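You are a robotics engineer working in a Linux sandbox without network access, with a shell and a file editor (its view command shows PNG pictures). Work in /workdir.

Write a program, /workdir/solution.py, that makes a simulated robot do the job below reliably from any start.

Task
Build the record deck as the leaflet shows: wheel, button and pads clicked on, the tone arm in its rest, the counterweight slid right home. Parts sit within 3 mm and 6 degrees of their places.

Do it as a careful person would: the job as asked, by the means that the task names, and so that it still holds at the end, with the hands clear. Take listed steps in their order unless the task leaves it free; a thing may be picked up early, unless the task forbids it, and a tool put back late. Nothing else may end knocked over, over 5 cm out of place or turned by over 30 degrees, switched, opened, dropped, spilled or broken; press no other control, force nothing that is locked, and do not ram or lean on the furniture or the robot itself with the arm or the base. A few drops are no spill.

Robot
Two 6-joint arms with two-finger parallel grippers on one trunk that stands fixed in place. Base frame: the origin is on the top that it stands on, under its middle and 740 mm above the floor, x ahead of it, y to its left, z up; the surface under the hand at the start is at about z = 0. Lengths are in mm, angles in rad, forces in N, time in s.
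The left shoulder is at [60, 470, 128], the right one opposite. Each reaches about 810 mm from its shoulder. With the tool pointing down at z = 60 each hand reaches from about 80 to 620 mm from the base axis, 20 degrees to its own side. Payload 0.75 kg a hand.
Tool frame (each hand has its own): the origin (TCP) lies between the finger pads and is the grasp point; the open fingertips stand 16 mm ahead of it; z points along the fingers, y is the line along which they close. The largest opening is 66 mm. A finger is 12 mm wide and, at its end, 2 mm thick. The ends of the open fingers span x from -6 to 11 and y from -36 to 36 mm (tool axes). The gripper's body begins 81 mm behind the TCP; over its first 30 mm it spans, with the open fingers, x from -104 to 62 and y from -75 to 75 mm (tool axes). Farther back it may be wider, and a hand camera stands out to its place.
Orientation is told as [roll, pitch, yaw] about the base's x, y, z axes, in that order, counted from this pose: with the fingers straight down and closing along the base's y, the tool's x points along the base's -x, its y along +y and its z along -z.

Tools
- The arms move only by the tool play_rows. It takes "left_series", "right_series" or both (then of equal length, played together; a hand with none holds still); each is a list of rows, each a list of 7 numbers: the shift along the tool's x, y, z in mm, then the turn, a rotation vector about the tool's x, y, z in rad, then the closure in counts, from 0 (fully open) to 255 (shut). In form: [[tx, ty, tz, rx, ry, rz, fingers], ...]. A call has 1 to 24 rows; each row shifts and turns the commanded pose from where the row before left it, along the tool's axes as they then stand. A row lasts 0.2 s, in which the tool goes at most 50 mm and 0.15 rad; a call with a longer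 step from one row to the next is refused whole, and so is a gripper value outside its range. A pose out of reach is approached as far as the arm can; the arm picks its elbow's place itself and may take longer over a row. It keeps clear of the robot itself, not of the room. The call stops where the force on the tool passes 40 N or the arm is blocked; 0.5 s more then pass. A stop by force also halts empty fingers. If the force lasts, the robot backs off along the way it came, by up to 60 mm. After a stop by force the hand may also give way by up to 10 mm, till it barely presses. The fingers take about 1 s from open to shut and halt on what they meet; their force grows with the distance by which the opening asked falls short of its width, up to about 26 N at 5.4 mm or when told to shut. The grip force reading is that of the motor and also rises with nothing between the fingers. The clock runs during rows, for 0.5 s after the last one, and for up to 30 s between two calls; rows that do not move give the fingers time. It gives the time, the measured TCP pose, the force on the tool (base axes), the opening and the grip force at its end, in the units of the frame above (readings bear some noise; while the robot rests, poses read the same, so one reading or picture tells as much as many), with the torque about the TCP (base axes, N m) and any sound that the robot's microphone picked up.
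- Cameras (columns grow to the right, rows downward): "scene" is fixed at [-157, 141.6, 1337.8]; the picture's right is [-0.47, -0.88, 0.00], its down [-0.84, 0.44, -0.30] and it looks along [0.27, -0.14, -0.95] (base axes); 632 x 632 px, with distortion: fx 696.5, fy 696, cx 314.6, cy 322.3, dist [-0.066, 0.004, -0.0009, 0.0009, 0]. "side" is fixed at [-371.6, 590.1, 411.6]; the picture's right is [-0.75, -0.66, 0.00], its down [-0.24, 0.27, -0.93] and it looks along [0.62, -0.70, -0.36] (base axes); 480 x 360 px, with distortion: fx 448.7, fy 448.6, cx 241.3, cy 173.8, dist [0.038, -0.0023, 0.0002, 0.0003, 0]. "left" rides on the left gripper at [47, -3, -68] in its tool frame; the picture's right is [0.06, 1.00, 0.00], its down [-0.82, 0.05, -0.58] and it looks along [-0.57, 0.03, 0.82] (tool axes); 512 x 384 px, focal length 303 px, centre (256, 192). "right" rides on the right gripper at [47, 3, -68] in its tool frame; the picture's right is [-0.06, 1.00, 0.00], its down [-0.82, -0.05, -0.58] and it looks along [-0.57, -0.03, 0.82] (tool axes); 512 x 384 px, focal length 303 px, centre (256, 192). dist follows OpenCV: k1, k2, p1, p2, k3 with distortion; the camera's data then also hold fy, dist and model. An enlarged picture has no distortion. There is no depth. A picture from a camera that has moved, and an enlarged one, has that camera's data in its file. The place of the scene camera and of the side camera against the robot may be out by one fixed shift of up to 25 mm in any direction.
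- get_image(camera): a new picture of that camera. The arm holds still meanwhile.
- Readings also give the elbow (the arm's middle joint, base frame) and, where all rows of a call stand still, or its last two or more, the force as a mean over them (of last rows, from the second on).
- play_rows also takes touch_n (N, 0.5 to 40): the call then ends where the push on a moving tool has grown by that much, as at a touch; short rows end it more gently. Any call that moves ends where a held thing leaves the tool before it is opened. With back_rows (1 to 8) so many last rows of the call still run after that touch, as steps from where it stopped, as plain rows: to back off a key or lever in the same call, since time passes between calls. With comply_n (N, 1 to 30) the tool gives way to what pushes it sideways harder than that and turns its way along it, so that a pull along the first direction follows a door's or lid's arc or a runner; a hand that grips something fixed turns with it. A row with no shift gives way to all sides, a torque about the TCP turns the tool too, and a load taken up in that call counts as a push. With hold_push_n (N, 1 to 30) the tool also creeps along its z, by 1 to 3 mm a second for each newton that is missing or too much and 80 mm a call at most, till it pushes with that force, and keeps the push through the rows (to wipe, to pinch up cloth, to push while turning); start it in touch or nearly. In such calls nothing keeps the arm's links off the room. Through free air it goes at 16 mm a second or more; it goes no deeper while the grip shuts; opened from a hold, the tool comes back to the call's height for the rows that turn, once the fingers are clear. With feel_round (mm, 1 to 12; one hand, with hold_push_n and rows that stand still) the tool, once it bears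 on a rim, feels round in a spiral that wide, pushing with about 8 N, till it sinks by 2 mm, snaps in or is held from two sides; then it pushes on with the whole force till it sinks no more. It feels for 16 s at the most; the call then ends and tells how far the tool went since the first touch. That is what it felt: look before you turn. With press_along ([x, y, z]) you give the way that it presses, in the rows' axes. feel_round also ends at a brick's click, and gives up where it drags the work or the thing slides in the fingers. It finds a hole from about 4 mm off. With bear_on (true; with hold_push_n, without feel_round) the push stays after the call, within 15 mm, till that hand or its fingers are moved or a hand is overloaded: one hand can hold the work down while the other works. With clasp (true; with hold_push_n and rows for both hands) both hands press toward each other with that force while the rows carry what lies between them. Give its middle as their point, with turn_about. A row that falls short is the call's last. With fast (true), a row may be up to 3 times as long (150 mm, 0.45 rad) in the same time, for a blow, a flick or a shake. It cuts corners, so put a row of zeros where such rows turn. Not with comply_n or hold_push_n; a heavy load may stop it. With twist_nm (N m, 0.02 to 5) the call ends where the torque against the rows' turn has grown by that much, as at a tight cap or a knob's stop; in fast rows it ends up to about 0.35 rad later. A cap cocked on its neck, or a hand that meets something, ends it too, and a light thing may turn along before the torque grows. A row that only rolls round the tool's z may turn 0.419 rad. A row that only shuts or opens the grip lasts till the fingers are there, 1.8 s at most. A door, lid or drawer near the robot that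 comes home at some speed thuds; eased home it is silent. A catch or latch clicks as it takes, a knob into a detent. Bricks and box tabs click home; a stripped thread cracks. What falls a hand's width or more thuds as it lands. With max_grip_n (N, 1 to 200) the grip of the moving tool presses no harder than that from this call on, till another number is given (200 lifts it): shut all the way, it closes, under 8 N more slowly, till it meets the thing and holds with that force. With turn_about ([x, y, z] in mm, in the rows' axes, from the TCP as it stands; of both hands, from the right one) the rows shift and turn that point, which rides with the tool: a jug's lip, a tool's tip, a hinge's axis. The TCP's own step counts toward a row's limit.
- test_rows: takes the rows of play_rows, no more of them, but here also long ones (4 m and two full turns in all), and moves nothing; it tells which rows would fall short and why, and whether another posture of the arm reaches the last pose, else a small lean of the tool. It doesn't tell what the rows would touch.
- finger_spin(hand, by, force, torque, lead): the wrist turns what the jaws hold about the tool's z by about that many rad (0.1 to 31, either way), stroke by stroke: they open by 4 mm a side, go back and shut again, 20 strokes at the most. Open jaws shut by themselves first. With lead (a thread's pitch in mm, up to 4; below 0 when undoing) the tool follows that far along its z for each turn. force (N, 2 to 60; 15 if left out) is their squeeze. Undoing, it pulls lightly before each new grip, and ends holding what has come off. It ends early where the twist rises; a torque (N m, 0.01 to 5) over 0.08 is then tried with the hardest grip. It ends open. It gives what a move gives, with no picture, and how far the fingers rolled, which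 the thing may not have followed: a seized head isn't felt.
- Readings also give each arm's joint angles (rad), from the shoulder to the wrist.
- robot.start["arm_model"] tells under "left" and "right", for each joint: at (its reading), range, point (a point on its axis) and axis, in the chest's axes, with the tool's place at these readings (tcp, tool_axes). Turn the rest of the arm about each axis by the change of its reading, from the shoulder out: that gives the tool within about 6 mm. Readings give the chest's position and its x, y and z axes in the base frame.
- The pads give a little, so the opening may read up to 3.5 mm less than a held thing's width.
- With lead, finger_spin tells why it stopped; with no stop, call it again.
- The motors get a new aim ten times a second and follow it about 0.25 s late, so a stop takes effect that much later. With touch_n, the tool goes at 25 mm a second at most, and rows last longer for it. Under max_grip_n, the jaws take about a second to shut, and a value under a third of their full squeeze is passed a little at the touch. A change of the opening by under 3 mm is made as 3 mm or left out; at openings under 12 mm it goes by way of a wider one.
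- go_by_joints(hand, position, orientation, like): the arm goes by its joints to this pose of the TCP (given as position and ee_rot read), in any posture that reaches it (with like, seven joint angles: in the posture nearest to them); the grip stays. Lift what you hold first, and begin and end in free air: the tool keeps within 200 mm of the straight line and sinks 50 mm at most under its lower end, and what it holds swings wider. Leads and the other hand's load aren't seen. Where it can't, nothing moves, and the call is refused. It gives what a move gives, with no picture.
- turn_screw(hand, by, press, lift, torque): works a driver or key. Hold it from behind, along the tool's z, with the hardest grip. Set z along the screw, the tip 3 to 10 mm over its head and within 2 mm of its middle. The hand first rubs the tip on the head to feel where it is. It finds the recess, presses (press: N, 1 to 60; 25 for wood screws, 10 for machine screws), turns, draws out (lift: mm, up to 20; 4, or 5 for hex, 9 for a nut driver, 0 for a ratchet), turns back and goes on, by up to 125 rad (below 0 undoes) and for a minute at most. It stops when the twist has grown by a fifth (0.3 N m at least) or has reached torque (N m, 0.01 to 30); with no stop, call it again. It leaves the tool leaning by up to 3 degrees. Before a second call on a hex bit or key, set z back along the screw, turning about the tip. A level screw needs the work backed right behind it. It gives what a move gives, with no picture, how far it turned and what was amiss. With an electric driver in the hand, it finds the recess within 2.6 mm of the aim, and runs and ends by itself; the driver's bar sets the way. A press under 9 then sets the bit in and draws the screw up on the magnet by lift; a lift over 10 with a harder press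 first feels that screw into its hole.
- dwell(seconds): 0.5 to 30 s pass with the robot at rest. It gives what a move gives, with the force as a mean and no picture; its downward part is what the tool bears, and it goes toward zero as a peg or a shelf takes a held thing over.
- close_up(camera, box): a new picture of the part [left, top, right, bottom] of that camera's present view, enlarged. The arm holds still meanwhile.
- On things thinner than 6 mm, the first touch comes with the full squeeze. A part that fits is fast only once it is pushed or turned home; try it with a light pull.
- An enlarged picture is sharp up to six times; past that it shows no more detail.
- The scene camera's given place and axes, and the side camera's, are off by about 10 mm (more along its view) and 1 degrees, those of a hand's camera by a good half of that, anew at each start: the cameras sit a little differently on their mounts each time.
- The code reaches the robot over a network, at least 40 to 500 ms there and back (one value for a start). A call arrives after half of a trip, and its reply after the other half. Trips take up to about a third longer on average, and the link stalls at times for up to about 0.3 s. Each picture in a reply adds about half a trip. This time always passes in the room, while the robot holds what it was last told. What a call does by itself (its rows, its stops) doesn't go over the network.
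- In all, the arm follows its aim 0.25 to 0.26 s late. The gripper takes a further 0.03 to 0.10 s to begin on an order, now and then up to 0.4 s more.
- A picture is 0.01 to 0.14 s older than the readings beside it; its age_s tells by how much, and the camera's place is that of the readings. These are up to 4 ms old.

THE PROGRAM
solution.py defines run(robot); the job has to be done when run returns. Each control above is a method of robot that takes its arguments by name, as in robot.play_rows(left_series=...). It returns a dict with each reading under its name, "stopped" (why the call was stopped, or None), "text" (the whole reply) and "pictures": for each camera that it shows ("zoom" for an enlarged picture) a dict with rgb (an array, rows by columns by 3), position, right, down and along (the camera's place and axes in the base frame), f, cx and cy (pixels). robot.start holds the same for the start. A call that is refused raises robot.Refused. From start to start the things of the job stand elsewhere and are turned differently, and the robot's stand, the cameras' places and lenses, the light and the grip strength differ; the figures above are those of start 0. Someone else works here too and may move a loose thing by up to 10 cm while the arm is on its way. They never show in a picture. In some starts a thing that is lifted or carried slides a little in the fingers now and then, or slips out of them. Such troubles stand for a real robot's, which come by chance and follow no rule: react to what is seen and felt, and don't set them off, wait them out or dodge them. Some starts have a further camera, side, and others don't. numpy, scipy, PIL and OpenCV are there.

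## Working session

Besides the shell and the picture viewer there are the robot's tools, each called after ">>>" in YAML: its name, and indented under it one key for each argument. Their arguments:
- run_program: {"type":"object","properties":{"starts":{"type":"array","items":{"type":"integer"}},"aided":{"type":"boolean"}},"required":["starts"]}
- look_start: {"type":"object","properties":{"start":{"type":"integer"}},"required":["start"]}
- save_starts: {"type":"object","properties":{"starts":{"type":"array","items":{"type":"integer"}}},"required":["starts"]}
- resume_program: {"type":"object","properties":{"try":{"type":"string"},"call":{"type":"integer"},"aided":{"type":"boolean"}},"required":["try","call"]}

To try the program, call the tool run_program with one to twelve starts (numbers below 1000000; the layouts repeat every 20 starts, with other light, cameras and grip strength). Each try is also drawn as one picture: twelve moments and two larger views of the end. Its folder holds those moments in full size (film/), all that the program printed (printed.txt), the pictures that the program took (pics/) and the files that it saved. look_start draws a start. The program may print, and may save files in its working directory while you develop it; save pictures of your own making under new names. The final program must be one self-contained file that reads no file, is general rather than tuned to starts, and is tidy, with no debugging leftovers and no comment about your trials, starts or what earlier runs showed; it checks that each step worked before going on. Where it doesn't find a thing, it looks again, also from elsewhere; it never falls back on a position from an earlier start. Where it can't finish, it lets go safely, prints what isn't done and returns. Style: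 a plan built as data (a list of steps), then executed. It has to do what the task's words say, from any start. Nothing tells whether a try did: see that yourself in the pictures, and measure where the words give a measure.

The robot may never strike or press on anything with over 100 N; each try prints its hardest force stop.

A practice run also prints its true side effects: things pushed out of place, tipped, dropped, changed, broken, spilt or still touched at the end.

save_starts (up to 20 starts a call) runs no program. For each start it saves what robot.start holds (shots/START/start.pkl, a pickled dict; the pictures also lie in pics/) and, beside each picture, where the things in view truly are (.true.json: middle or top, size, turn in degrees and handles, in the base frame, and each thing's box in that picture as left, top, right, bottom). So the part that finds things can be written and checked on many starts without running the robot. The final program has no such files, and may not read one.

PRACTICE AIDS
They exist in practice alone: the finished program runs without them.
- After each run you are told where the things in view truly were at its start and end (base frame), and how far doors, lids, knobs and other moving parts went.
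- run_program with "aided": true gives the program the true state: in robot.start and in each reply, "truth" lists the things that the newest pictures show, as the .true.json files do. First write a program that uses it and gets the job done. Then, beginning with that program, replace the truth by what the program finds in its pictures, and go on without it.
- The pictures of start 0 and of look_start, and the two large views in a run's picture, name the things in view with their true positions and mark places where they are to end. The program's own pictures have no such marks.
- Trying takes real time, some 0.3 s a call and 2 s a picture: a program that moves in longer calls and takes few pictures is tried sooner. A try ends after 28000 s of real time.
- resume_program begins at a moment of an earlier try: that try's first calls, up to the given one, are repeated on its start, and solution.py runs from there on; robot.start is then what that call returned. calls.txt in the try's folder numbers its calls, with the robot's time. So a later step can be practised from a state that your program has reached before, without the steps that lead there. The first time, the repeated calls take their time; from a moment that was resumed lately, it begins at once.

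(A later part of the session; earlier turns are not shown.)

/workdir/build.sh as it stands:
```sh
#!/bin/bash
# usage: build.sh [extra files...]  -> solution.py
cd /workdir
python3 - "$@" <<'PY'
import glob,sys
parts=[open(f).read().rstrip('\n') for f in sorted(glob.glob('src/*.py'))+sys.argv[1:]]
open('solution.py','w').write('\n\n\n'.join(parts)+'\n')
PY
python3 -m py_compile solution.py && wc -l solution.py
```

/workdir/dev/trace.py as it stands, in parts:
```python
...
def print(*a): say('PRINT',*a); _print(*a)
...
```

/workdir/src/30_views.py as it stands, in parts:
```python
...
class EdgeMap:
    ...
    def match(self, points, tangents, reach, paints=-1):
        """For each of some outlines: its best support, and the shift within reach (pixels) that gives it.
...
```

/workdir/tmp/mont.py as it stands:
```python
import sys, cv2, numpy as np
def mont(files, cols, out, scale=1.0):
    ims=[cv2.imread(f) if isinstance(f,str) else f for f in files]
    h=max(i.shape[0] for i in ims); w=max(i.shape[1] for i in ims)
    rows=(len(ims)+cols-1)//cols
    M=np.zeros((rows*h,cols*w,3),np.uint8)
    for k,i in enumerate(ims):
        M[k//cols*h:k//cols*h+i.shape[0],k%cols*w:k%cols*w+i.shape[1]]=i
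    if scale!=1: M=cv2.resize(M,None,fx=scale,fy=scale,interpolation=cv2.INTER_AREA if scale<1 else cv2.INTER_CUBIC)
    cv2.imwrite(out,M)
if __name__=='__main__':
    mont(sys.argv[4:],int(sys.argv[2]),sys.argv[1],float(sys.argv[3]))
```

```bash
cd /workdir && cat src/72_search.py src/55_bench.py
```

```text
# ---------------------------------------------------------------- finding loose parts in views from above

# A find's balance is low where its edges all run one way, as they do along a border or a shadow.
Find = collections.namedtuple("Find", "score T support paint balance")
SIGHT_ANGLES = np.arange(0, 181, 5) * DEG
# The broad parts: on which board and where each is held, and how high it is when it lies loose.
HOLDERS = {"platter": ("left board", pose((40, 0, 20)), 0), "tone arm": ("right board", pose((60, -65, 22)), 2)}
# The least score for a part that is harder to see than the others.
FAINTEST = {KINDS["spindle"]: 22}


def sweep(shape, near, views, reach, yaw, step, hidden=None, rise=0.1):
    """The best fit of a level thing to some top views, within a reach, a yaw and a rise of a pose."""
    pitch = 1.2 * step / np.linalg.norm(np.ptp(shape.corners[:, :2], axis=0) / 2)
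    turns = [near @ pose(rotation=turn(Z * k * pitch)) for k in range(-int(yaw / pitch), int(yaw / pitch) + 1)]
    starts = [level_with(near, slide(shape, turns, view, reach, step, hidden), view) for view in views]
    slack = spread(3 * step, 1e-4, 2 * pitch, rise=rise)
    return max((fit(shape, T, views, slack, 3 * step, step, hidden) for T in [near, *starts]), key=lambda f: f.evidence)


def paints_in(view, things):
    """For each paint, how well (0 to 1) each pixel has it, unless it is a known thing's own.

    The neutral paints have to differ from the ground that they are seen against.
    """
    r, g, b = cv2.split(np.log(view.blurred(0.8) + 6))
    warm, yellow, light = r - g, g - b, g - np.median(g[view.covered == 0])
    ground, strange = np.zeros_like(view.covered), np.zeros_like(g)
    for k, thing in enumerate(sorted(things, key=lambda thing: thing.corners[:, 2].max()), 1):
        ground[view.filled_by(thing.shape, thing.T)] = k
    for k in np.unique(ground[view.covered == 0]):
        here = (ground == k) & (view.covered == 0)
        strange[here] = np.hypot(*(tone[here] - np.median(tone[here]) for tone in (warm, yellow)))
    steel = ramp(strange, 0.07, 0.16) * ramp(warm + yellow, 0.6, 0.35)
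    dull = ramp(warm + yellow, 1.3, 0.7)
    glare = ramp(np.exp(g), 215, 232) * ramp(strange, 0.07, 0.16) * ramp(warm, 0.09, 0.04)
    paints = np.array([ramp(warm, 0.8, 1.1) * ramp(warm - yellow, 0.3, 0.6),
                       np.maximum(ramp(yellow - warm, 0.35, 0.6) * ramp(yellow, 0.35, 0.5), 0.55 * glare),
                       dull * ramp(light, -0.4, -0.9),
                       np.maximum(steel * ramp(light, 0.5, 0.2), 0.6 * dull * ramp(light, -0.2, -0.6)),
                       steel * ramp(light, -0.1, 0.2),
                       steel * ramp(light, -1.2, -0.7)])
    for thing in things:
        for paint in {min(solid.paint, BLACK) for solid in thing.shape.solids if solid.paint is not None}:
            paints[paint:paint + 1 if paint < BLACK else None, view.filled_by(thing.shape, thing.T, 2)] = 0
    return paints


@functools.lru_cache(None)
def stencils(kind):
    """A part seen from SIGHT_ANGLES off its axis: points about its middle, tangents, paints, the outline's length."""
    found = []
    for angle in SIGHT_ANGLES:
        eye = kind.middle + turn(Y * angle) @ (330 * Z)
        (edges, tangents), (faces, areas, paints) = kind.shape.outline(eye, 1.0), kind.shape.painted(eye, 2.0)
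        on_edges = np.arange(56) * len(edges) // 56
        on_faces = np.searchsorted(np.cumsum(areas), (np.arange(32) + 0.5) / 32 * areas.sum())
        found.append((np.vstack([edges[on_edges], faces[on_faces]]) - kind.middle,
                      np.vstack([tangents[on_edges], np.tile(X, (32, 1))]), np.r_[[-1] * 56, paints[on_faces]], len(edges)))
    return [np.array(column) for column in zip(*found)]


@functools.lru_cache(None)
def attitudes(kind):
    """Directions that a part's axis may have, and by how much those in which it rests are favoured."""
    pitch = 4.2 / np.linalg.norm(kind.shape.corners - kind.middle, axis=1).max()
    rests = [angle_between(rest[:3, 2], Z) for rest in kind.rests]
    tilts = [(tilt, 1.0) for tilt in {0.0, *rests}] + [(tilt, 0.85) for tilt in np.arange(pitch, math.pi - pitch / 2, pitch)]
    found = [(turn(Z * yaw) @ turn(Y * tilt) @ Z, favour) for tilt, favour in tilts
             for yaw in np.linspace(0, 2 * math.pi, 1 + int(2 * math.pi * math.sin(tilt) / pitch), endpoint=False)]
    return [np.array(column) for column in zip(*found)]


class Search:
    """Looks in some top views for small parts, by the paints and edges that the known things don't explain."""

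    def __init__(self, things, views):
        self.things, self.views, self.leads = list(things), views, []
        self.hidden, self.relief = hidden_by(things), Relief(things)
        self.maps = {view: EdgeMap(view, 0.75 * view.eye[2] / view.f, paints_in(view, things)) for view in views}
        self.crowds = {edges: self.unexplained(edges) for edges in self.maps.values()}

    def unexplained(self, edges):
        """How densely edges on the table that belong to no known thing lie round each pixel."""
        strength = edges.strength.copy()
        for thing in self.things:
            for pixel in seen_edges(thing.shape, thing.T, edges.view, 1.0)[2]:
                cv2.circle(strength, np.round((pixel + 0.5) * edges.factor - 0.5).astype(int), 2, 0, -1)
        strength *= cv2.resize(np.uint8(edges.view.filled_by(TABLE, np.eye(4))), strength.shape[::-1])
        return cv2.GaussianBlur(np.maximum(strength - 0.35, 0), (0, 0), 7)

    def spots(self, kind, edges, crowd):
        """The pixels round which a part's paints and unexplained edges crowd."""
        shown = edges.maps[edges.BINS:].astype(np.float32) / 255
        promise = crowd * np.min([cv2.GaussianBlur(np.maximum(shown[solid.paint] - edges.UNSEEN, 0), (0, 0), 5)
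                                  for solid in kind.shape.solids if solid.paint is not None], axis=0)
        for _ in range(5):
            _, most, _, at = cv2.minMaxLoc(promise)
            if most < 0.001:
                return
            cv2.circle(promise, at, 16, 0, -1)
            yield (np.array(at) + 0.5) / edges.factor

    def guesses(self, kind, edges, pixel):
        """A few unlike poses, with their scores, in which a part matches what is seen near a pixel."""
        view, (axes, favours), (points, tangents, paints, lengths) = edges.view, attitudes(kind), stencils(kind)
        spot = view.on_level(pixel, 15 + self.relief.under(view.on_level(pixel[None], 20), 0)[0])
        sight = unit(view.eye - spot)
        sideways = unit(np.cross(axes, sight))
        frames = np.stack([np.cross(sideways, axes), sideways, axes], axis=1)
        angle = np.round(np.arccos(axes @ sight) / SIGHT_ANGLES[1]).astype(int)
        scale, reach = view.f / (view.eye[2] - spot[2]), max(13, 0.3 * np.ptp(kind.shape.corners[:, 2]))
        supports, shifts = edges.match(spot + points[angle] @ frames, tangents[angle] @ frames, reach * scale, paints[angle])
        scores = favours * np.sqrt(lengths[angle]) * (supports - 0.25)
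        for _ in range(3):
            k = scores.argmax()
            middle = spot + view.camera[:3, :2] @ shifts[k] / scale
            yield scores[k], self.dropped(kind, pose(middle, frames[k].T) @ pose(-kind.middle), view.eye)
            scores = np.where(axes @ axes[k] > 0.85, -np.inf, scores)

    def dropped(self, kind, T, eye):
        """Pose T, shifted along the line of sight till the part lies on what is under it."""
        sight = eye - apply(T, kind.middle)
        for _ in range(3):
            T = shifted(T, -sight / sight[2] * self.relief.gap(apply(T, kind.shape.corners), 0))
        return T

    def showing(self, points):
        return [view for view in self.views if view.shows(view.pixels(points)).any()]

    def paint_share(self, shape, T):
        """How much of what the views would show of a part has its paint."""
        right = whole = 1e-6
        for view in self.showing(apply(T, shape.corners)):
            points, areas, paints = shape.painted(apply(inv(T), view.eye), 2.0)
            pixels = view.pixels(apply(T, points))
            seen = view.shows(pixels) & ~self.hidden(apply(T, points), view.eye)
            x, y = ((pixels[seen] + 0.5) * self.maps[view].factor).astype(int).T
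            right += areas[seen] @ self.maps[view].maps[EdgeMap.BINS + paints[seen], y, x] / 255
            whole += areas[seen].sum()
        return right / whole

    def measured(self, kind, T, tilt=8 * DEG, rise=4):
        """Fits a small part to all views that show it."""
        middle = apply(T, kind.middle)
        slack = spread(4, tilt, 1e-4 if kind.is_round else 20 * DEG, T[:3, 2])
        slack[2, 2] = rise ** 2
        best = max((fit(kind.shape, T @ spin, self.showing(around(middle, 8)), slack, 3.5, 1.2, self.hidden, middle)
                    for spin in (ANY_TURN[:1] if kind.is_round else ANY_TURN[:12:3])), key=lambda f: f.evidence)
        paint = self.paint_share(kind.shape, best.T)
        least, most = np.linalg.eigvalsh(best.information[:2, :2])
        return Find(best.evidence * paint, best.T, best.support, paint, least / (most + 1e-9))

    def bettered(self, kind, find):
        """The best of a find and of fits that begin from it, or from it stood upright about either end."""
        starts, axis = [find.T], find.T[:3, 2]
        for height in (0, 2 * kind.middle[2]) if 0.8 < abs(axis[2]) < 0.998 else ():
            starts.append(nudged(find.T, np.r_[0, 0, 0, turn_of(swing(axis, np.sign(axis[2]) * Z))], apply(find.T, height * Z)))
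        return max([find, *(self.measured(kind, T) for T in starts)], key=lambda f: f.score)

    def righted(self, kind, find):
        """A find, turned the right way up if it is upside down and fits nearly as well so."""
        if find.T[2, 2] > -0.9:
            return find
        return max(find, self.measured(kind, find.T @ kind.flip), key=lambda f: f.score * (1 if f.T[2, 2] > 0 else 0.6))

    def at_rest(self, kind, find):
        """The part's pose, on its floor and upright if the views allow that."""
        middle, axis = apply(find.T, kind.middle), find.T[:3, 2]
        upright = abs(axis[2]) > math.cos(9 * DEG)
        T = nudged(find.T, np.r_[0, 0, 0, turn_of(swing(axis, np.sign(axis[2]) * Z)) * upright], middle)
        eye = np.mean([view.eye for view in self.showing(around(middle, 8))] or [middle + Z], axis=0)
        rested = self.measured(kind, self.dropped(kind, T, eye), (0.2 if upright else 4) * DEG, 0.6)
        T = rested.T if rested.score > 0.8 * find.score else find.T
        return T if T[0, 0] > 0 else T @ HALF_TURNS[1]

    def finds(self, kind, count):
        """Those of the most promising places of a kind of small part that bear a closer look."""
        guesses = [guess for edges, crowd in self.crowds.items() for pixel in self.spots(kind, edges, crowd)
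                   for guess in self.guesses(kind, edges, pixel)]
        chosen = []
        for _, T in sorted(guesses, key=lambda guess: -guess[0]):
            ways = [(norm(apply(T, kind.middle) - apply(other, kind.middle)), T[:3, 2] @ other[:3, 2]) for other in chosen]
            if len(chosen) < count and sum(way < 25 for way, _ in ways) < 4 and all(way > 5 or like < 0.95 for way, like in ways):
                chosen.append(T)
        finds = sorted((self.measured(kind, T) for T in chosen), key=lambda find: -find.score)[:count // 2]
        finds = [self.righted(kind, self.bettered(kind, find) if find.score > 0 else find) for find in finds]
        self.leads += [apply(find.T, kind.middle) for find in finds[:2] if find.score > 8]
        return [find for find in finds if find.score > FAINTEST.get(kind, 46)
                and find.support > 0.3 and find.paint > 0.38 and find.balance > 0.21]

    def place_small(self, parts):
        """Gives those of some small parts that are found. A kind whose best place another takes has to wait."""
        kinds = collections.Counter(kind_of(part.name) for part in parts)
        offers = [(find, kind) for kind, number in kinds.items() for find in self.finds(kind, 8 + 4 * number)]
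        known = [thing for thing in self.things if any(thing.name == step.part for step in PLAN)]
        placed, waiting = [], set()
        for find, kind in sorted(offers, key=lambda offer: -offer[0].score):
            skins = [solid.skin(4) for solid in kind.shape.solids]
            core = apply(find.T, np.vstack([points - 2 * normals for points, normals in skins]))
            rivals = [part for part in known + placed if part.shape.depth(apply(inv(part.T), core)).max() > 1]
            part = next((part for part in parts if kind_of(part.name) is kind and part not in placed), None)
            if any(rival in placed and kind_of(rival.name) is not kind for rival in rivals):
                waiting.add(kind)
            elif part and not rivals and kind not in waiting:
                part.T = self.at_rest(kind, find)
                placed.append(part)
        return placed


def place_broad(part, known, views):
    """Tells whether the platter or the tone arm is found where it was, or lying on a board or the table near by."""
    hidden, low = hidden_by(known), HOLDERS[part.name][2]
    views = [view for view in views if view.shows(view.pixels(around(part.corners, 30))).any()]
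    best = sweep(part.shape, part.T, views, 15, 8 * DEG, 2, hidden)
    for z in (part.T[2, 3], 8 + low, low) if best.support < 0.4 else ():
        near = pose((*part.T[:2, 3], z), turn(Z * heading(part.T)))
        rough = sweep(part.shape, near, views, 130, 60 * DEG, 4, hidden).T
        best = max(best, sweep(part.shape, rough, views, 6, 3 * DEG, 2, hidden), key=lambda f: f.evidence)
    is_found = best.support > 0.35 and best.evidence > 60
    part.T = best.T if is_found else part.T
    return is_found


def place_parts(parts, known, views):
    """Looks for some parts in top views, among the known things; gives those that aren't found, and where they may be."""
    missing, known = list(parts), list(known)
    for view, thing in itertools.product(views, known):
        if thing.shape in (LEAFLET, POST, ARM_BASE):
            view.cover(thing.shape, thing.T)
    placed = [part for part in missing if part.name in HOLDERS and place_broad(part, known, views)]
    while True:
        known, missing = known + placed, [part for part in missing if part not in placed]
        small = [part for part in missing if part.name not in HOLDERS]
        if not small:
            return missing, []
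        search = Search(known, views)
        placed = search.place_small(small)
        if not placed:
            return missing, search.leads
# ---------------------------------------------------------------- what stands on the bench

class Thing:
    def __init__(self, name, shape, T):
        self.name, self.shape, self.T = name, shape, T

    @property
    def corners(self):
        return apply(self.T, self.shape.corners)


def around(points, margin):
    return (np.reshape(points, (-1, 1, 3)) + margin * np.vstack([np.eye(3), -np.eye(3)])).reshape(-1, 3)


def hidden_by(things):
    """A test of which points these things hide from an eye."""
    def hidden(points, eye):
        found = np.zeros(len(points), bool)
        rays = unit(eye - points)
        for thing in things:
            corners = thing.corners
            middle, radius = corners.mean(axis=0), norm(np.ptp(corners, axis=0)) / 2
            ahead = ((middle - points) * rays).sum(axis=1)
            near = (np.linalg.norm(np.cross(middle - points, rays), axis=1) < radius) & (ahead > -radius) & ~found
            if near.any():
                starts = points + rays * np.maximum(ahead - radius, 0)[:, None]
                found[near] = thing.shape.hides(apply(inv(thing.T), starts[near]), apply(inv(thing.T), eye),
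                                                max(1, radius / 45))
        return found
    return hidden


class Relief:
    """How high things stand over each square millimetre of the table, widened by some margins."""

    CORNER, SIZE = np.array([-150, -750]), np.array([950, 1500])
    MARGINS = (2, 4, 7, 11, 18)

    def __init__(self, things):
        pieces = [apply(t.T, corners) for t in things for solid in t.shape.solids for corners in solid.pieces()]
        height = np.zeros(self.SIZE[::-1], np.uint16)
        for corners in sorted(pieces, key=lambda c: c[:, 2].max()):
            hull = cv2.convexHull(np.round(corners[:, :2] - self.CORNER).astype(np.int32))
            cv2.fillConvexPoly(height, hull, max(0, round(corners[:, 2].max())))
        self.maps = {m: cv2.dilate(height, cv2.getStructuringElement(cv2.MORPH_ELLIPSE, (2 * m + 1, 2 * m + 1)))
                     for m in self.MARGINS}

    def floor(self):
        """The height of what is broad enough to lie on."""
        return cv2.erode(cv2.morphologyEx(self.maps[2], cv2.MORPH_OPEN, np.ones((41, 41))), np.ones((9, 9)))

    def under(self, points, margin):
        x, y = (points[:, :2] - self.CORNER + 0.5).astype(int).T
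        return (self.maps[margin] if margin else self.floor).take(y * self.SIZE[0] + x, mode="clip").astype(float)

    def gap(self, points, margin):
        """The least height of some points over what lies within a margin of them."""
        return float((points[:, 2] - self.under(points, margin)).min())

    def room(self, points, gap=1.0):
        """The widest margin that the points keep."""
        kept = 0
        for margin in self.MARGINS:
            if self.gap(points, margin) < gap:
                break
            kept = margin
        return kept


class Bench(dict):
    """The things on the table by their names, and the steps by which some are seated on others."""

    def __init__(self):
        super().__init__()
        self.seated = {}

    def add(self, name, shape, T):
        self[name] = Thing(name, shape, T)

    def others(self, *things):
        return [thing for thing in self.values() if thing not in things]

    def relief(self, *without, beside=()):
        return Relief([*self.others(*without), *beside])

    def home(self, name):
        """Where a seated thing belongs."""
        return self[self.seated[name].onto].T @ self.seated[name].seat

    def place(self, name, T):
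        """Notes where a thing is; what is seated on it goes along."""
        change, self[name].T = T @ inv(self[name].T), T
        for step in self.seated.values():
            if step.onto == name:
                self.place(step.part, change @ self[step.part].T)


@functools.lru_cache(None)
def gripper_points(opening):
    ends, roots = fingers(opening).solids[:2], fingers(opening).solids[2:]
    palm = [points + 3 * normals for points, normals in (solid.skin(12) for solid in PALM.solids)]
    return np.vstack([s.skin(3.5)[0] for s in ends] + [s.skin(9)[0] for s in roots] + palm)


def link_points(hand, q):
    """Points round the forearm and the wrist."""
    places = chain(hand, q)[0]
    line = np.vstack([np.linspace(places[2], places[4], 12), np.linspace(places[4], places[5], 5)[:2]])
    return (line[:, None] + 36 * np.array([X, -X, Y, -Y, -Z])).reshape(-1, 3)
```

```bash
cd /workdir && ./build.sh dev/trace.py && (python3 dev/mock.py 136 137 > tmp/m1.txt 2>&1 & python3 dev/mock.py 139 17 > tmp/m2.txt 2>&1; wait) ; cat tmp/m1.txt tmp/m2.txt | cut -c1-600; ls runs | tail -12
```

```text
2584 solution.py
136 bea:r6 spi:r3 whe:r7 whe:r8 detour3 detour3 but:r4 pla:l4 pad:l8 detour0 detour3 detour0 pad:l8 pad:l7 res:r3 pil:r3 ton:r4 wei:r8 [The deck is built.] 538 calls 66s
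137 bea:r6 spi:r3 whe:r10 but:r4 pla:l4 pad:l8 pad:l8 pad:l7 res:r3 pil:r3 ton:r4 wei:r8 [The deck is built.] 522 calls 44s
139 bea:r7 bea:r9 spi:r5 spi:r8 whe:r6 whe:l9 but:r4 pla:l4 pad:l7 pad:l7 pad:l7 res:r3 pil:r3 ton:r4 wei:r8 [The deck is built.] 558 calls 80s
17 bea:r6 spi:r3 whe:r10 but:r4 pla:l3 pad:l8 detour0 detour0 pad:l8 pad:l7 res:r3 pil:r3 ton:r4 wei:r8 [The deck is built.] 517 calls 46s
041_start109
041_start110
041_start112
042_start125
042_start131
042_start134
042_start135
042_start136
042_start137
042_start139
043_start136
044_start136
```

```bash
cd /workdir && grep -n "PRINT" runs/042_start131/log.txt runs/042_start125/log.txt | cut -c1-200; awk '/== pad 2 fit_part/,/== pad 3 fit_part/' runs/042_start131/log.txt | cut -c1-230 | head -70
```

```text
runs/042_start131/log.txt:75:PRINT pad 1: it isn't where it was
runs/042_start131/log.txt:169:PRINT pad 2: it doesn't slip onto its seat
runs/042_start131/log.txt:232:PRINT pad 2: it doesn't slip onto its seat
runs/042_start131/log.txt:422:PRINT The deck is built.
runs/042_start125/log.txt:24:PRINT spindle: it isn't where it was
runs/042_start125/log.txt:38:PRINT spindle: stopped in row 5 (left hand): the held thing left the tool; the commanded pose is now the measured one
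runs/042_start125/log.txt:44:PRINT spindle: the fingers didn't close on it
runs/042_start125/log.txt:233:PRINT weight: stopped in row 5 (right hand): the held thing left the tool; the commanded pose is now the measured one
runs/042_start125/log.txt:295:PRINT The deck is built.
== pad 2 fit_part clock 612.6 cpu 158
 confirm #377 s0.72 d(0.1 -2.3 0.6 -0.2 -0.7 -0.1) v43  
 inspect #382 s0.63 h8 d(3.4 1.6 -4.2 1.5 0.4 -1.5) v44 open 19.0 
take #382  left cost 11.0 lean 34 w22 op40 short0 tool(7.4 0.0 14.4) 
refit #386 s0.73 d(0.8 -1.8 0.8 -0.3 0.5 30.0) v45 rot(-0.6 -0.5 -0.2) 
inspect #388 s0.62 h9 d(0.3 0.4 0.1 -0.0 0.0 -0.0) v46 open 19.0 
 settle #391  (1.1 -0.7 5.1) (0.0 0.0 5.8) 
 inspect #393 s0.63 h9 d(0.3 0.4 0.2 0.1 -0.1 -0.0) v47 open 20.9 
 refit #394 s0.69 d(-1.2 -1.0 1.2 2.0 -2.2 29.5) v48 rot(2.2 -2.3 -0.7) 
 inspect #396 s0.64 h9 d(0.3 0.4 0.1 0.0 -0.0 0.0) v49 open 20.9 
 refit #397 s0.72 d(-0.2 -0.4 1.5 0.1 -2.3 29.5) v50 rot(3.7 -3.0 -1.1) 
slip_on #397  False (2.9 0.7 1.7) (1.7 0.9 0.5) F(-0.4 -0.2 -0.5) 
inspect #399 s0.68 h9 d(0.3 0.3 0.1 -0.0 0.1 0.0) v51 open 20.9 
refit #403 s0.72 d(2.0 1.4 1.1 -3.7 1.3 29.7) v52 rot(0.6 -0.3 -1.3) 
inspect #405 s0.66 h9 d(0.3 0.3 0.0 0.0 0.0 0.0) v53 open 20.9 
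 settle #410  (0.6 0.3 5.6) (-0.3 0.6 6.3) (-0.1 -0.4 6.1) (-0.2 0.3 6.1) 
 inspect #412 s0.64 h9 d(0.3 0.4 0.0 0.1 -0.0 -0.0) v54 open 20.9 
 refit #413 s0.70 d(-1.9 -1.2 1.6 2.2 -3.1 29.5) v55 rot(3.6 -2.3 -1.8) 
 inspect #415 s0.66 h9 d(0.3 0.4 0.0 0.0 0.0 0.0) v56 open 20.9 
 refit #416 s0.72 d(-0.2 -0.5 1.5 -0.1 -3.1 29.5) v57 rot(4.9 -3.2 -2.2) 
slip_on #416  False (3.0 0.4 2.1) (1.8 0.4 0.9) F(0.7 -2.2 1.1) 
inspect #418 s0.66 h9 d(0.3 0.3 0.0 -0.0 0.1 0.0) v58 open 20.9 
refit #422 s0.73 d(1.0 1.5 1.1 -5.1 1.4 30.1) v59 rot(0.3 -0.1 -2.1) 
inspect #425 s0.67 h9 d(0.3 0.3 0.0 -0.0 0.0 0.0) v60 open 20.9 
 settle #428  (0.1 0.8 3.4) (-0.1 0.1 3.7) 
 inspect #431 s0.66 h9 d(0.3 0.3 0.0 0.0 -0.0 -0.0) v61 open 20.9 
 refit #432 s0.72 d(-1.7 -1.3 1.4 2.9 -3.7 29.3) v62 rot(4.1 -2.6 -2.8) 
slip_on #432  False (2.8 -0.4 2.1) (2.0 0.2 0.5) F(2.2 -5.2 1.1) 
inspect #434 s0.67 h9 d(0.3 0.3 0.0 -0.0 0.0 0.0) v63 open 20.9 
refit #438 s0.71 d(0.9 1.1 1.4 -4.0 1.3 29.8) v64 rot(0.4 0.1 -2.8) 
inspect #441 s0.67 h9 d(0.3 0.3 0.0 0.0 0.0 -0.0) v65 open 20.9 
 settle #444  (-0.6 0.1 7.1) (0.2 -0.3 6.8) 
 inspect #446 s0.64 h9 d(0.3 0.3 0.0 0.1 -0.0 -0.0) v66 open 20.9 
 refit #447 s0.71 d(-1.2 -1.9 1.4 3.2 -3.9 29.7) v67 rot(4.4 -2.5 -3.1) 
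slip_on #447  False (3.3 1.0 0.4) F(-2.0 2.2 -1.0) 
inspect #449 s0.67 h9 d(0.3 0.3 0.0 -0.0 0.0 0.0) v68 open 20.9 
refit #453 s0.73 d(1.2 1.3 1.4 -4.5 1.1 30.4) v69 rot(0.3 0.0 -2.7) 
inspect #456 s0.66 h9 d(0.3 0.3 0.0 0.0 0.0 0.0) v70 open 20.9 
 settle #460  (0.3 -1.1 7.7) (0.2 -0.5 8.0) (0.1 0.0 7.9) 
 inspect #462 s0.66 h9 d(0.3 0.4 0.0 0.1 -0.1 -0.0) v71 open 20.9 
 refit #463 s0.71 d(-2.1 -1.8 1.1 2.6 -3.0 29.1) v72 rot(3.6 -2.0 -3.6) 
slip_on #463  False (2.7 0.7 0.7) F(2.0 -2.5 1.4) 
inspect #465 s0.66 h9 d(0.3 0.3 0.0 -0.0 0.1 0.0) v73 open 20.9 
refit #469 s0.74 d(1.3 2.0 0.9 -3.3 0.7 30.2) v74 rot(0.5 -0.1 -3.7) 
inspect #472 s0.69 h9 d(0.2 0.4 0.0 -0.0 0.0 0.0) v75 open 20.9 
 settle #474  (0.1 -0.0 6.3) 
 inspect #476 s0.65 h9 d(0.2 0.4 -0.0 0.0 -0.0 -0.0) v76 open 20.9 
 refit #477 s0.73 d(-1.4 -2.2 1.5 3.0 -3.6 29.8) v77 rot(4.3 -2.4 -3.8) 
slip_on #477  False (3.8 0.4 0.7) F(-1.7 1.3 -0.5) 
inspect #479 s0.68 h9 d(0.2 0.4 0.0 0.0 0.0 0.0) v78 open 20.9 
refit #482 s0.73 d(1.3 2.1 1.6 -4.1 0.9 30.2) v79 rot(0.5 -0.1 -3.6) 
inspect #485 s0.68 h9 d(0.3 0.3 0.0 0.0 0.0 -0.0) v80 open 20.9 
 settle #491  (0.8 0.4 7.9) (0.6 0.2 8.1) (-0.7 -0.0 9.1) (0.2 -0.5 8.7) (-0.2 -0.2 9.2) 
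 inspect #494 s0.66 h9 d(0.3 0.3 0.0 0.1 -0.0 -0.0) v81 open 20.9 
 refit #495 s0.71 d(-2.0 -1.4 1.6 2.5 -3.6 29.2) v82 rot(3.9 -2.6 -4.4) 
slip_on #495  False (2.3 -0.3 1.5) (1.5 0.3 0.2) F(0.4 -3.0 0.6) 
inspect #497 s0.68 h9 d(0.3 0.3 0.0 -0.0 0.1 0.0) v83 open 20.9 
refit #501 s0.71 d(1.8 1.2 1.1 -3.6 1.2 29.7) v84 rot(0.5 0.0 -4.6) 
inspect #504 s0.67 h9 d(0.3 0.3 -0.0 0.0 0.0 0.0) v85 open 20.9 
 settle #509  (-0.3 -0.4 5.7) (-0.3 -0.4 6.0) (-0.3 -0.6 6.3) (0.1 -0.1 6.3) 
 inspect #511 s0.64 h9 d(0.3 0.3 0.0 0.1 -0.0 -0.0) v86 open 20.9 
 refit #512 s0.71 d(-2.4 -2.2 1.5 2.8 -3.4 29.6) v87 rot(4.1 -2.1 -5.0) 
slip_on #512  False (4.1 0.8 0.7) F(0.4 -1.6 0.7) 
inspect #514 s0.67 h9 d(0.3 0.3 0.0 -0.0 0.0 0.0) v88 open 20.9 
PRINT pad 2: it doesn't slip onto its seat
back_off #518   
inspect #519 s0.66 h9 d(0.3 0.3 -0.0 -0.0 0.0 0.0) v89 open 20.9 
refit #522 s0.73 d(2.3 2.4 1.5 -3.9 0.8 30.3) v90 rot(0.4 -0.0 -4.9) 
inspect #525 s0.66 h9 d(0.3 0.3 0.0 0.0 0.0 -0.0) v91 open 20.9 
 settle #532  (0.3 0.4 6.4) (-0.7 1.0 6.9) (-0.2 -0.6 7.3) (-0.3 -0.7 7.6) (-0.2 -0.6 7.9) (-0.2 -0.4 7.8) 
```

```bash
cd /workdir && awk '/== pad 2 fit_part/,/== pad 3 fit_part/' runs/042_start131/log.txt | cut -c1-200 | tail -n +118 | head -40; cd runs/042_start131; python3 /workdir/tmp/mont.py /workdir/tmp/m.png 3 1.0 v044*.jpg v045*.jpg v046*.jpg v047*.jpg v048*.jpg v050*.jpg; ls /workdir/tmp/m.png
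```

```text
 refit #631 s0.73 d(-0.0 -0.3 1.3 0.4 -2.9 29.7) v127 rot(4.7 -2.5 -8.3) 
slip_on #631  False (2.4 0.4 1.7) (1.6 0.5 0.3) F(0.5 -3.4 0.1) 
inspect #633 s0.67 h9 d(0.3 0.3 0.0 -0.0 0.1 0.0) v128 open 20.9 
refit #637 s0.72 d(1.8 2.0 1.4 -4.5 1.2 30.3) v129 rot(0.5 0.1 -8.2) 
inspect #640 s0.68 h9 d(0.3 0.3 0.0 -0.0 0.0 0.0) v130 open 20.9 
 settle #644  (-0.3 -0.3 7.1) (0.1 -1.1 7.3) (0.0 0.0 7.6) 
 inspect #646 s0.65 h9 d(0.4 0.3 0.0 0.0 -0.1 -0.0) v131 open 20.9 
 refit #647 s0.71 d(-2.1 -1.2 1.4 2.1 -4.0 29.4) v132 rot(3.6 -2.7 -8.8) 
slip_on #647  False (1.8 0.1 0.3) F(-1.7 2.0 -1.0) 
inspect #649 s0.68 h9 d(0.3 0.3 0.0 -0.0 0.0 0.0) v133 open 20.9 
PRINT pad 2: it doesn't slip onto its seat
back_off #653   
inspect #654 s0.69 h9 d(0.4 0.3 -0.0 -0.0 0.0 0.0) v134 open 20.9 
  let go at (-440.4 -134.7 -97.2) rot(-6.9 0.2 173.8) F(-0.9 0.7 4.3)
  confirm #661 s0.72 d(0.8 0.8 0.8 -0.2 0.1 0.0) v135  
 set_down #661   
put_aside #661   
 confirm #664 s0.67 d(-0.6 1.2 -0.0 0.0 0.0 -0.0) v136  
 inspect #669 s0.57 h8 d(0.1 -0.1 -0.8 0.2 0.0 0.3) v137 open 18.6 
take #669  left cost 9.4 lean 12 w22 op40 short0 tool(5.3 0.0 17.4) 
refit #673 s0.70 d(1.3 0.7 0.9 -3.6 1.6 29.9) v138 rot(0.3 -0.2 -8.8) 
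inspect #677 s0.62 h9 d(0.3 -0.0 -0.2 -0.0 0.1 -0.0) v139 open 18.6 
 settle #684  (0.3 -0.5 6.2) (0.3 -0.5 6.3) (-0.6 -0.2 6.5) (-0.9 -0.3 6.7) (-1.0 0.0 6.9) (0.6 0.2 6.8) 
 inspect #686 s0.63 h9 d(0.4 -0.0 -0.1 0.0 0.1 -0.0) v140 open 20.5 
 refit #687 s0.69 d(0.3 1.1 0.8 -0.1 -0.2 30.2) v141 rot(0.6 -0.3 -8.6) 
slip_on #687  True (0.7 0.9 -4.9) F(-1.1 3.2 -2.4) 
settle #693  (0.7 -1.1 4.2) (1.3 0.4 1.5) (0.6 0.0 1.8) (0.6 0.2 2.0) (0.2 -0.6 2.5) (0.2 -0.6 3.0) 
let go at (0.2 -0.6 3.0) rot(0.4 2.8 -69.1) F(1.1 -5.3 1.6)
 refit #697 s0.69 d(0.0 -0.0 0.7 0.6 0.5 29.0) v142 rot(0.3 0.6 -1.2) 
standing_out #697 s0.75 d(-0.0 0.2 1.3 -0.2 0.2 0.0) v143 1.3 
 approach #700  left cost 1.0 q(-45.1 21.1 94.1 -30.8 62.5 -86.9) 
 settle #706  (0.0 -0.7 5.7) (0.6 -0.8 5.7) (0.2 0.8 5.8) (-0.2 0.7 6.2) (-0.0 1.0 6.3) (0.2 -0.7 6.5) 
 drive #708  (0.3 -0.1 2.0) (0.1 -0.2 -0.9) F(0.3 0.3 -1.0) 
  approach #712  right cost 0.1 q(66.3 22.7 83.1 2.5 73.4 -140.8) 
  settle #718  (-0.7 0.2 7.1) (-0.4 0.0 7.2) (1.0 0.1 7.4) (0.5 0.5 7.8) (-0.2 -0.6 8.2) (0.8 -0.5 8.3) 
   # 723 play_rows | heard: snap
  drive #723  (0.0 -0.6 19.4) (-0.2 -0.7 18.4) (0.4 -0.3 18.0)4 (0.9 -0.4 15.3)9 (1.1 -0.4 14.2)9 F(-0.8 -3.2 8.3) 
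 press #724   
 drive #725   F(2.4 -2.8 2.6) 
 face #729   
/workdir/tmp/m.png
```

View /workdir/tmp/m.png

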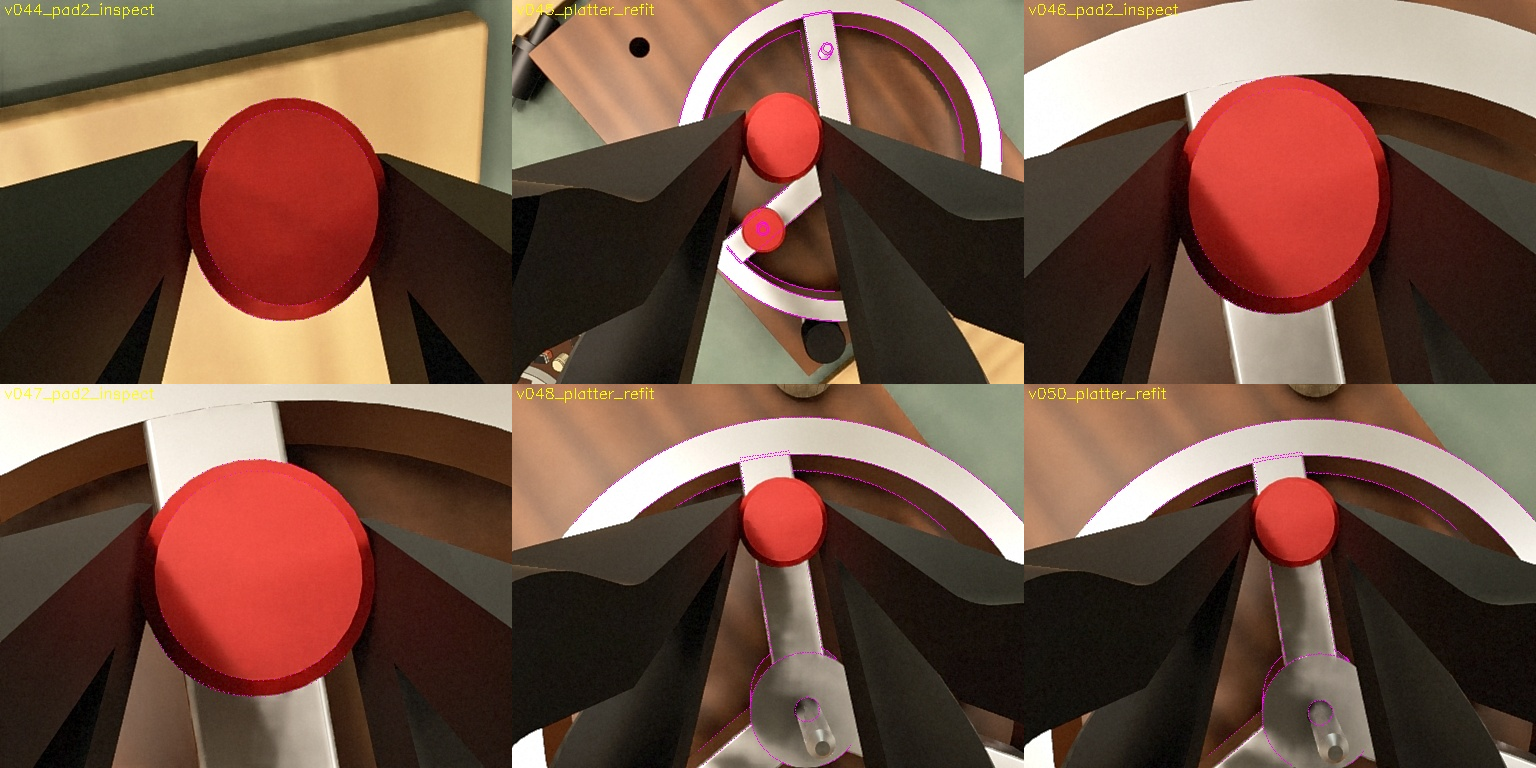

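```bash
cd /workdir && python3 - <<'EOF'
import glob,re,collections
res=collections.defaultdict(list)
for f in sorted(glob.glob('runs/04[012]_start*/log.txt')+glob.glob('runs/03[89]_start*/log.txt')):
    part=None; seq=collections.OrderedDict(); lean={}
    for l in open(f):
        m=re.match(r'== (.*) (fit_part|review)',l)
        if m: part=m.group(1); seq.setdefault(part,'')
        if part and l.strip().startswith('slip_on'): seq[part]+='T' if ' True' in l else 'f'
        if part and l.startswith('take') and 'lean' in l: seq[part]+='<%s>'%re.search(r'lean (\d+)',l).group(1)
    print(f[5:17],' '.join(k[:3]+k[-1]*(k[-1] in '123')+':'+v for k,v in seq.items() if k.startswith('pad') or 'f' in v))
EOF
grep -n "def pad_shape" -A12 src/50_parts.py
```

```text
038_start60/ pad1:<12><12>T pad2:<12>ffT pad3:<0><12>T
038_start61/ pad1:<0>T pad2:<0><12>T pad3:<12>T
038_start73/ pad1:<0>T pad2:<12>fT pad3:<0>T wei:<105>f<42>T
039_start63/ whe:<105><50>fffT pad1:<12><12>T pad2:<12>T pad3:<0>T
039_start64/ bea:<90><42><0>ffT pad1:<0>T pad2:<12>T pad3:<0>T pil:<0>ffT
039_start65/ 
039_start68/ pad1:<0>T pad2:<12><12>T pad3:<0>T
039_start72/ 
039_start78/ bea:<130><42>fffffffT whe:<50>fT pad1:<12><12>T pad2:<12>T pad3:<0>T
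040_start82/ bea:<12>f
040_start85/ bea:<24>f
040_start86/ bea:<24>f
040_start87/ bea:<24>f
040_start89/ bea:<12>f
040_start90/ bea:<24>f
040_start92/ bea:<120><50>f
041_start102 pad1:<0>fffT pad2:<0>T pad3:<12>T
041_start105 spi:<105><50>fffffffffT pad1:<0>T pad2:<0>T pad3:<12>T
041_start106 pad1:<12>T pad2:<12>T pad3:<12>T
041_start107 pad1:<0>T pad2:<42>T pad3:<12>T
041_start109 pad1:<24>T pad2:<12>T pad3:<12>T
041_start110 pad1:<0>T pad2:<12>T pad3:<12>T
041_start112 whe:<90><50>fT pad1:<12>T pad2:<12><12>T pad3:<0>T
042_start125 pad1:<0>T pad2:<0>T pad3:<12>T
042_start131 pad1:<12><12>T pad2:<34>ffffffffffffffff<12>T pad3:<0>T
042_start134 pad1:<0><12>T pad2:<0>T pad3:<12>T
042_start135 pad1:<12><12>T pad2:<12>T pad3:<12>T
042_start136 
042_start137 pad1:<12>fffffT pad2:<12>T pad3:<0>T
042_start139 bea:<90><50>ffffT pad1:<0>fT pad2:<0>fT pad3:<12>T pil:<90><90><105><42>ffT
25:def pad_shape(width):
26-    """A rubber pad, squashed to a width."""
27-    return Shape(turned((11, 12.1), high=1.5, rims=[(3.2, 0)], place=np.diag([1, min(1, width / 22), 1, 1]), paint=RED))
28-
29-
30-BEARING_AT, PILLAR_AT, REST_AT = (0, 35), (45, -95), (-35, -95)
31-WHEEL_AT, BUTTON_AT = (71.6, 106.7), (-79.15, -56)
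32-DECK_HEIGHT = 38.0
33-THIRDS = [pose(rotation=turn(Z * k * 120 * DEG)) for k in range(3)]
34-
35-PLINTH = Shape(block((-100, -135, -22), (100, 135, 0)),
36-               ring(8.5, *BEARING_AT), ring(6.1, *PILLAR_AT), ring(5.14, *REST_AT),
37-               *[turned((9, 2.6), (3, 14), high=1.2, place=pose((*at, 0))) for at in (WHEEL_AT, BUTTON_AT)])
```

```bash
cd /workdir && sed -n 20,62p runs/042_start125/log.txt | cut -c1-220
```

```text
standing_out #172 s0.83 d(0.1 -0.6 1.5 0.3 -0.7 0.0) v7 1.5 
== spindle fit_part clock 281.5 cpu 121
 confirm #177 s0.04 d(11.8 5.3 3.5 -0.5 -0.5 -2.9) v8  !! it isn't where it was
take #177  right cost 5.6 lean 90 w7 op25 short0 tool(8.8 0.0 58.0) !! it isn't where it was
PRINT spindle: it isn't where it was
back_off #179   
 place_parts 2 views; missing [] 2s spindle(452.0 4.2 7.2) leads
 place_parts 3 views; missing [] 3s spindle(452.0 2.6 9.1) leads
locate #200  (452.0 2.6 9.1) 
 confirm #204 s0.61 d(-0.2 -0.4 1.1 0.6 0.1 0.1) v9  
 inspect #209 s0.64 h8 d(0.3 -0.4 0.7 -1.4 -0.2 -0.1) v10 open 5.7 
take #209  left cost 7.9 lean 75 w7 op19 short0 tool(9.3 0.0 60.4) 
 let go at (-172.4 168.5 -6.1) rot(23.2 -88.0 23.3) F(0.7 -0.1 0.9)
 confirm #216 s0.50 d(-0.9 -1.2 -0.6 -0.4 0.6 0.1) v11  
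set_down #216   
 confirm #221 s0.52 d(-1.0 -0.3 -0.6 0.2 -0.4 -0.1) v12  
 # 225 play_rows | stopped in row 5 (left hand): the held thing left the tool; the commanded pose is now the measured one
take #225  left cost 7.5 lean 50 w7 op25 short0 tool(-4.8 0.0 69.0) !! stopped in row 5 (left hand): the held thing left the tool; the commanded pose i
PRINT spindle: stopped in row 5 (left hand): the held thing left the tool; the commanded pose is now the measured one
back_off #228   
 place_parts 2 views; missing [] 2s spindle(101.5 206.3 9.7) leads
locate #240  (101.5 206.3 9.7) 
 confirm #243 s0.52 d(-0.9 -0.3 -1.0 -1.3 2.4 1.0) v13  
take #247  left cost 8.9 lean 50 w7 op25 short0 tool(10.6 0.0 51.0) !! the fingers didn't close on it
PRINT spindle: the fingers didn't close on it
back_off #249   
 place_parts 2 views; missing [] 2s spindle(101.6 206.1 9.3) leads
locate #261  (101.6 206.1 9.3) 
 confirm #265 s0.55 d(-1.0 -0.1 -1.5 -0.8 1.5 1.2) v14  
 inspect #270 s0.64 h8 d(0.2 -0.6 0.7 0.3 -0.5 -0.2) v15 open 5.9 
take #270  left cost 10.7 lean 50 w7 op25 short0 tool(-4.8 0.0 64.0) 
refit #276 s0.68 d(-0.3 -0.9 0.2 0.0 -0.0 0.0) v16 rot(0.0 -0.0 0.4) 
inspect #280 s0.64 h8 d(0.2 -0.1 0.1 0.2 -0.4 0.0) v17 open 5.9 
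 settle #283  (0.3 1.0 6.5) (0.1 -0.0 6.5) 
 inspect #285 s0.61 h9 d(0.1 0.1 -0.0 0.0 -0.0 -0.0) v18 open 5.9 
slip_on #285  True (1.3 -0.5 -3.3) F(1.7 0.4 -1.4) 
drive #292  (1.1 -0.7 24.4) (1.0 -1.1 17.7) (0.9 -0.9 12.6) (1.0 -1.0 7.3) (1.1 -1.1 1.3) (1.1 -1.5 0.8) (0.9 -1.2 0.0)4 F(1.4 -1.9 5.0) 
let go at (0.8 1.5 0.0) rot(2.2 0.0 30.9) F(1.4 -1.9 5.0)
standing_out #295 s0.67 d(0.5 0.0 0.5 0.1 0.1 -0.0) v19 0.5 
== wheel fit_part clock 490.7 cpu 176
 confirm #301 s0.67 d(1.1 1.2 -1.0 0.1 0.0 0.2) v20  
 inspect #306 s0.44 h8 d(2.3 -4.1 -0.9 -3.7 -1.8 -1.1) v21 open 21.6 
take #306  right cost 9.3 lean 42 w23 op41 short0 tool(8.1 0.0 27.3) 
```

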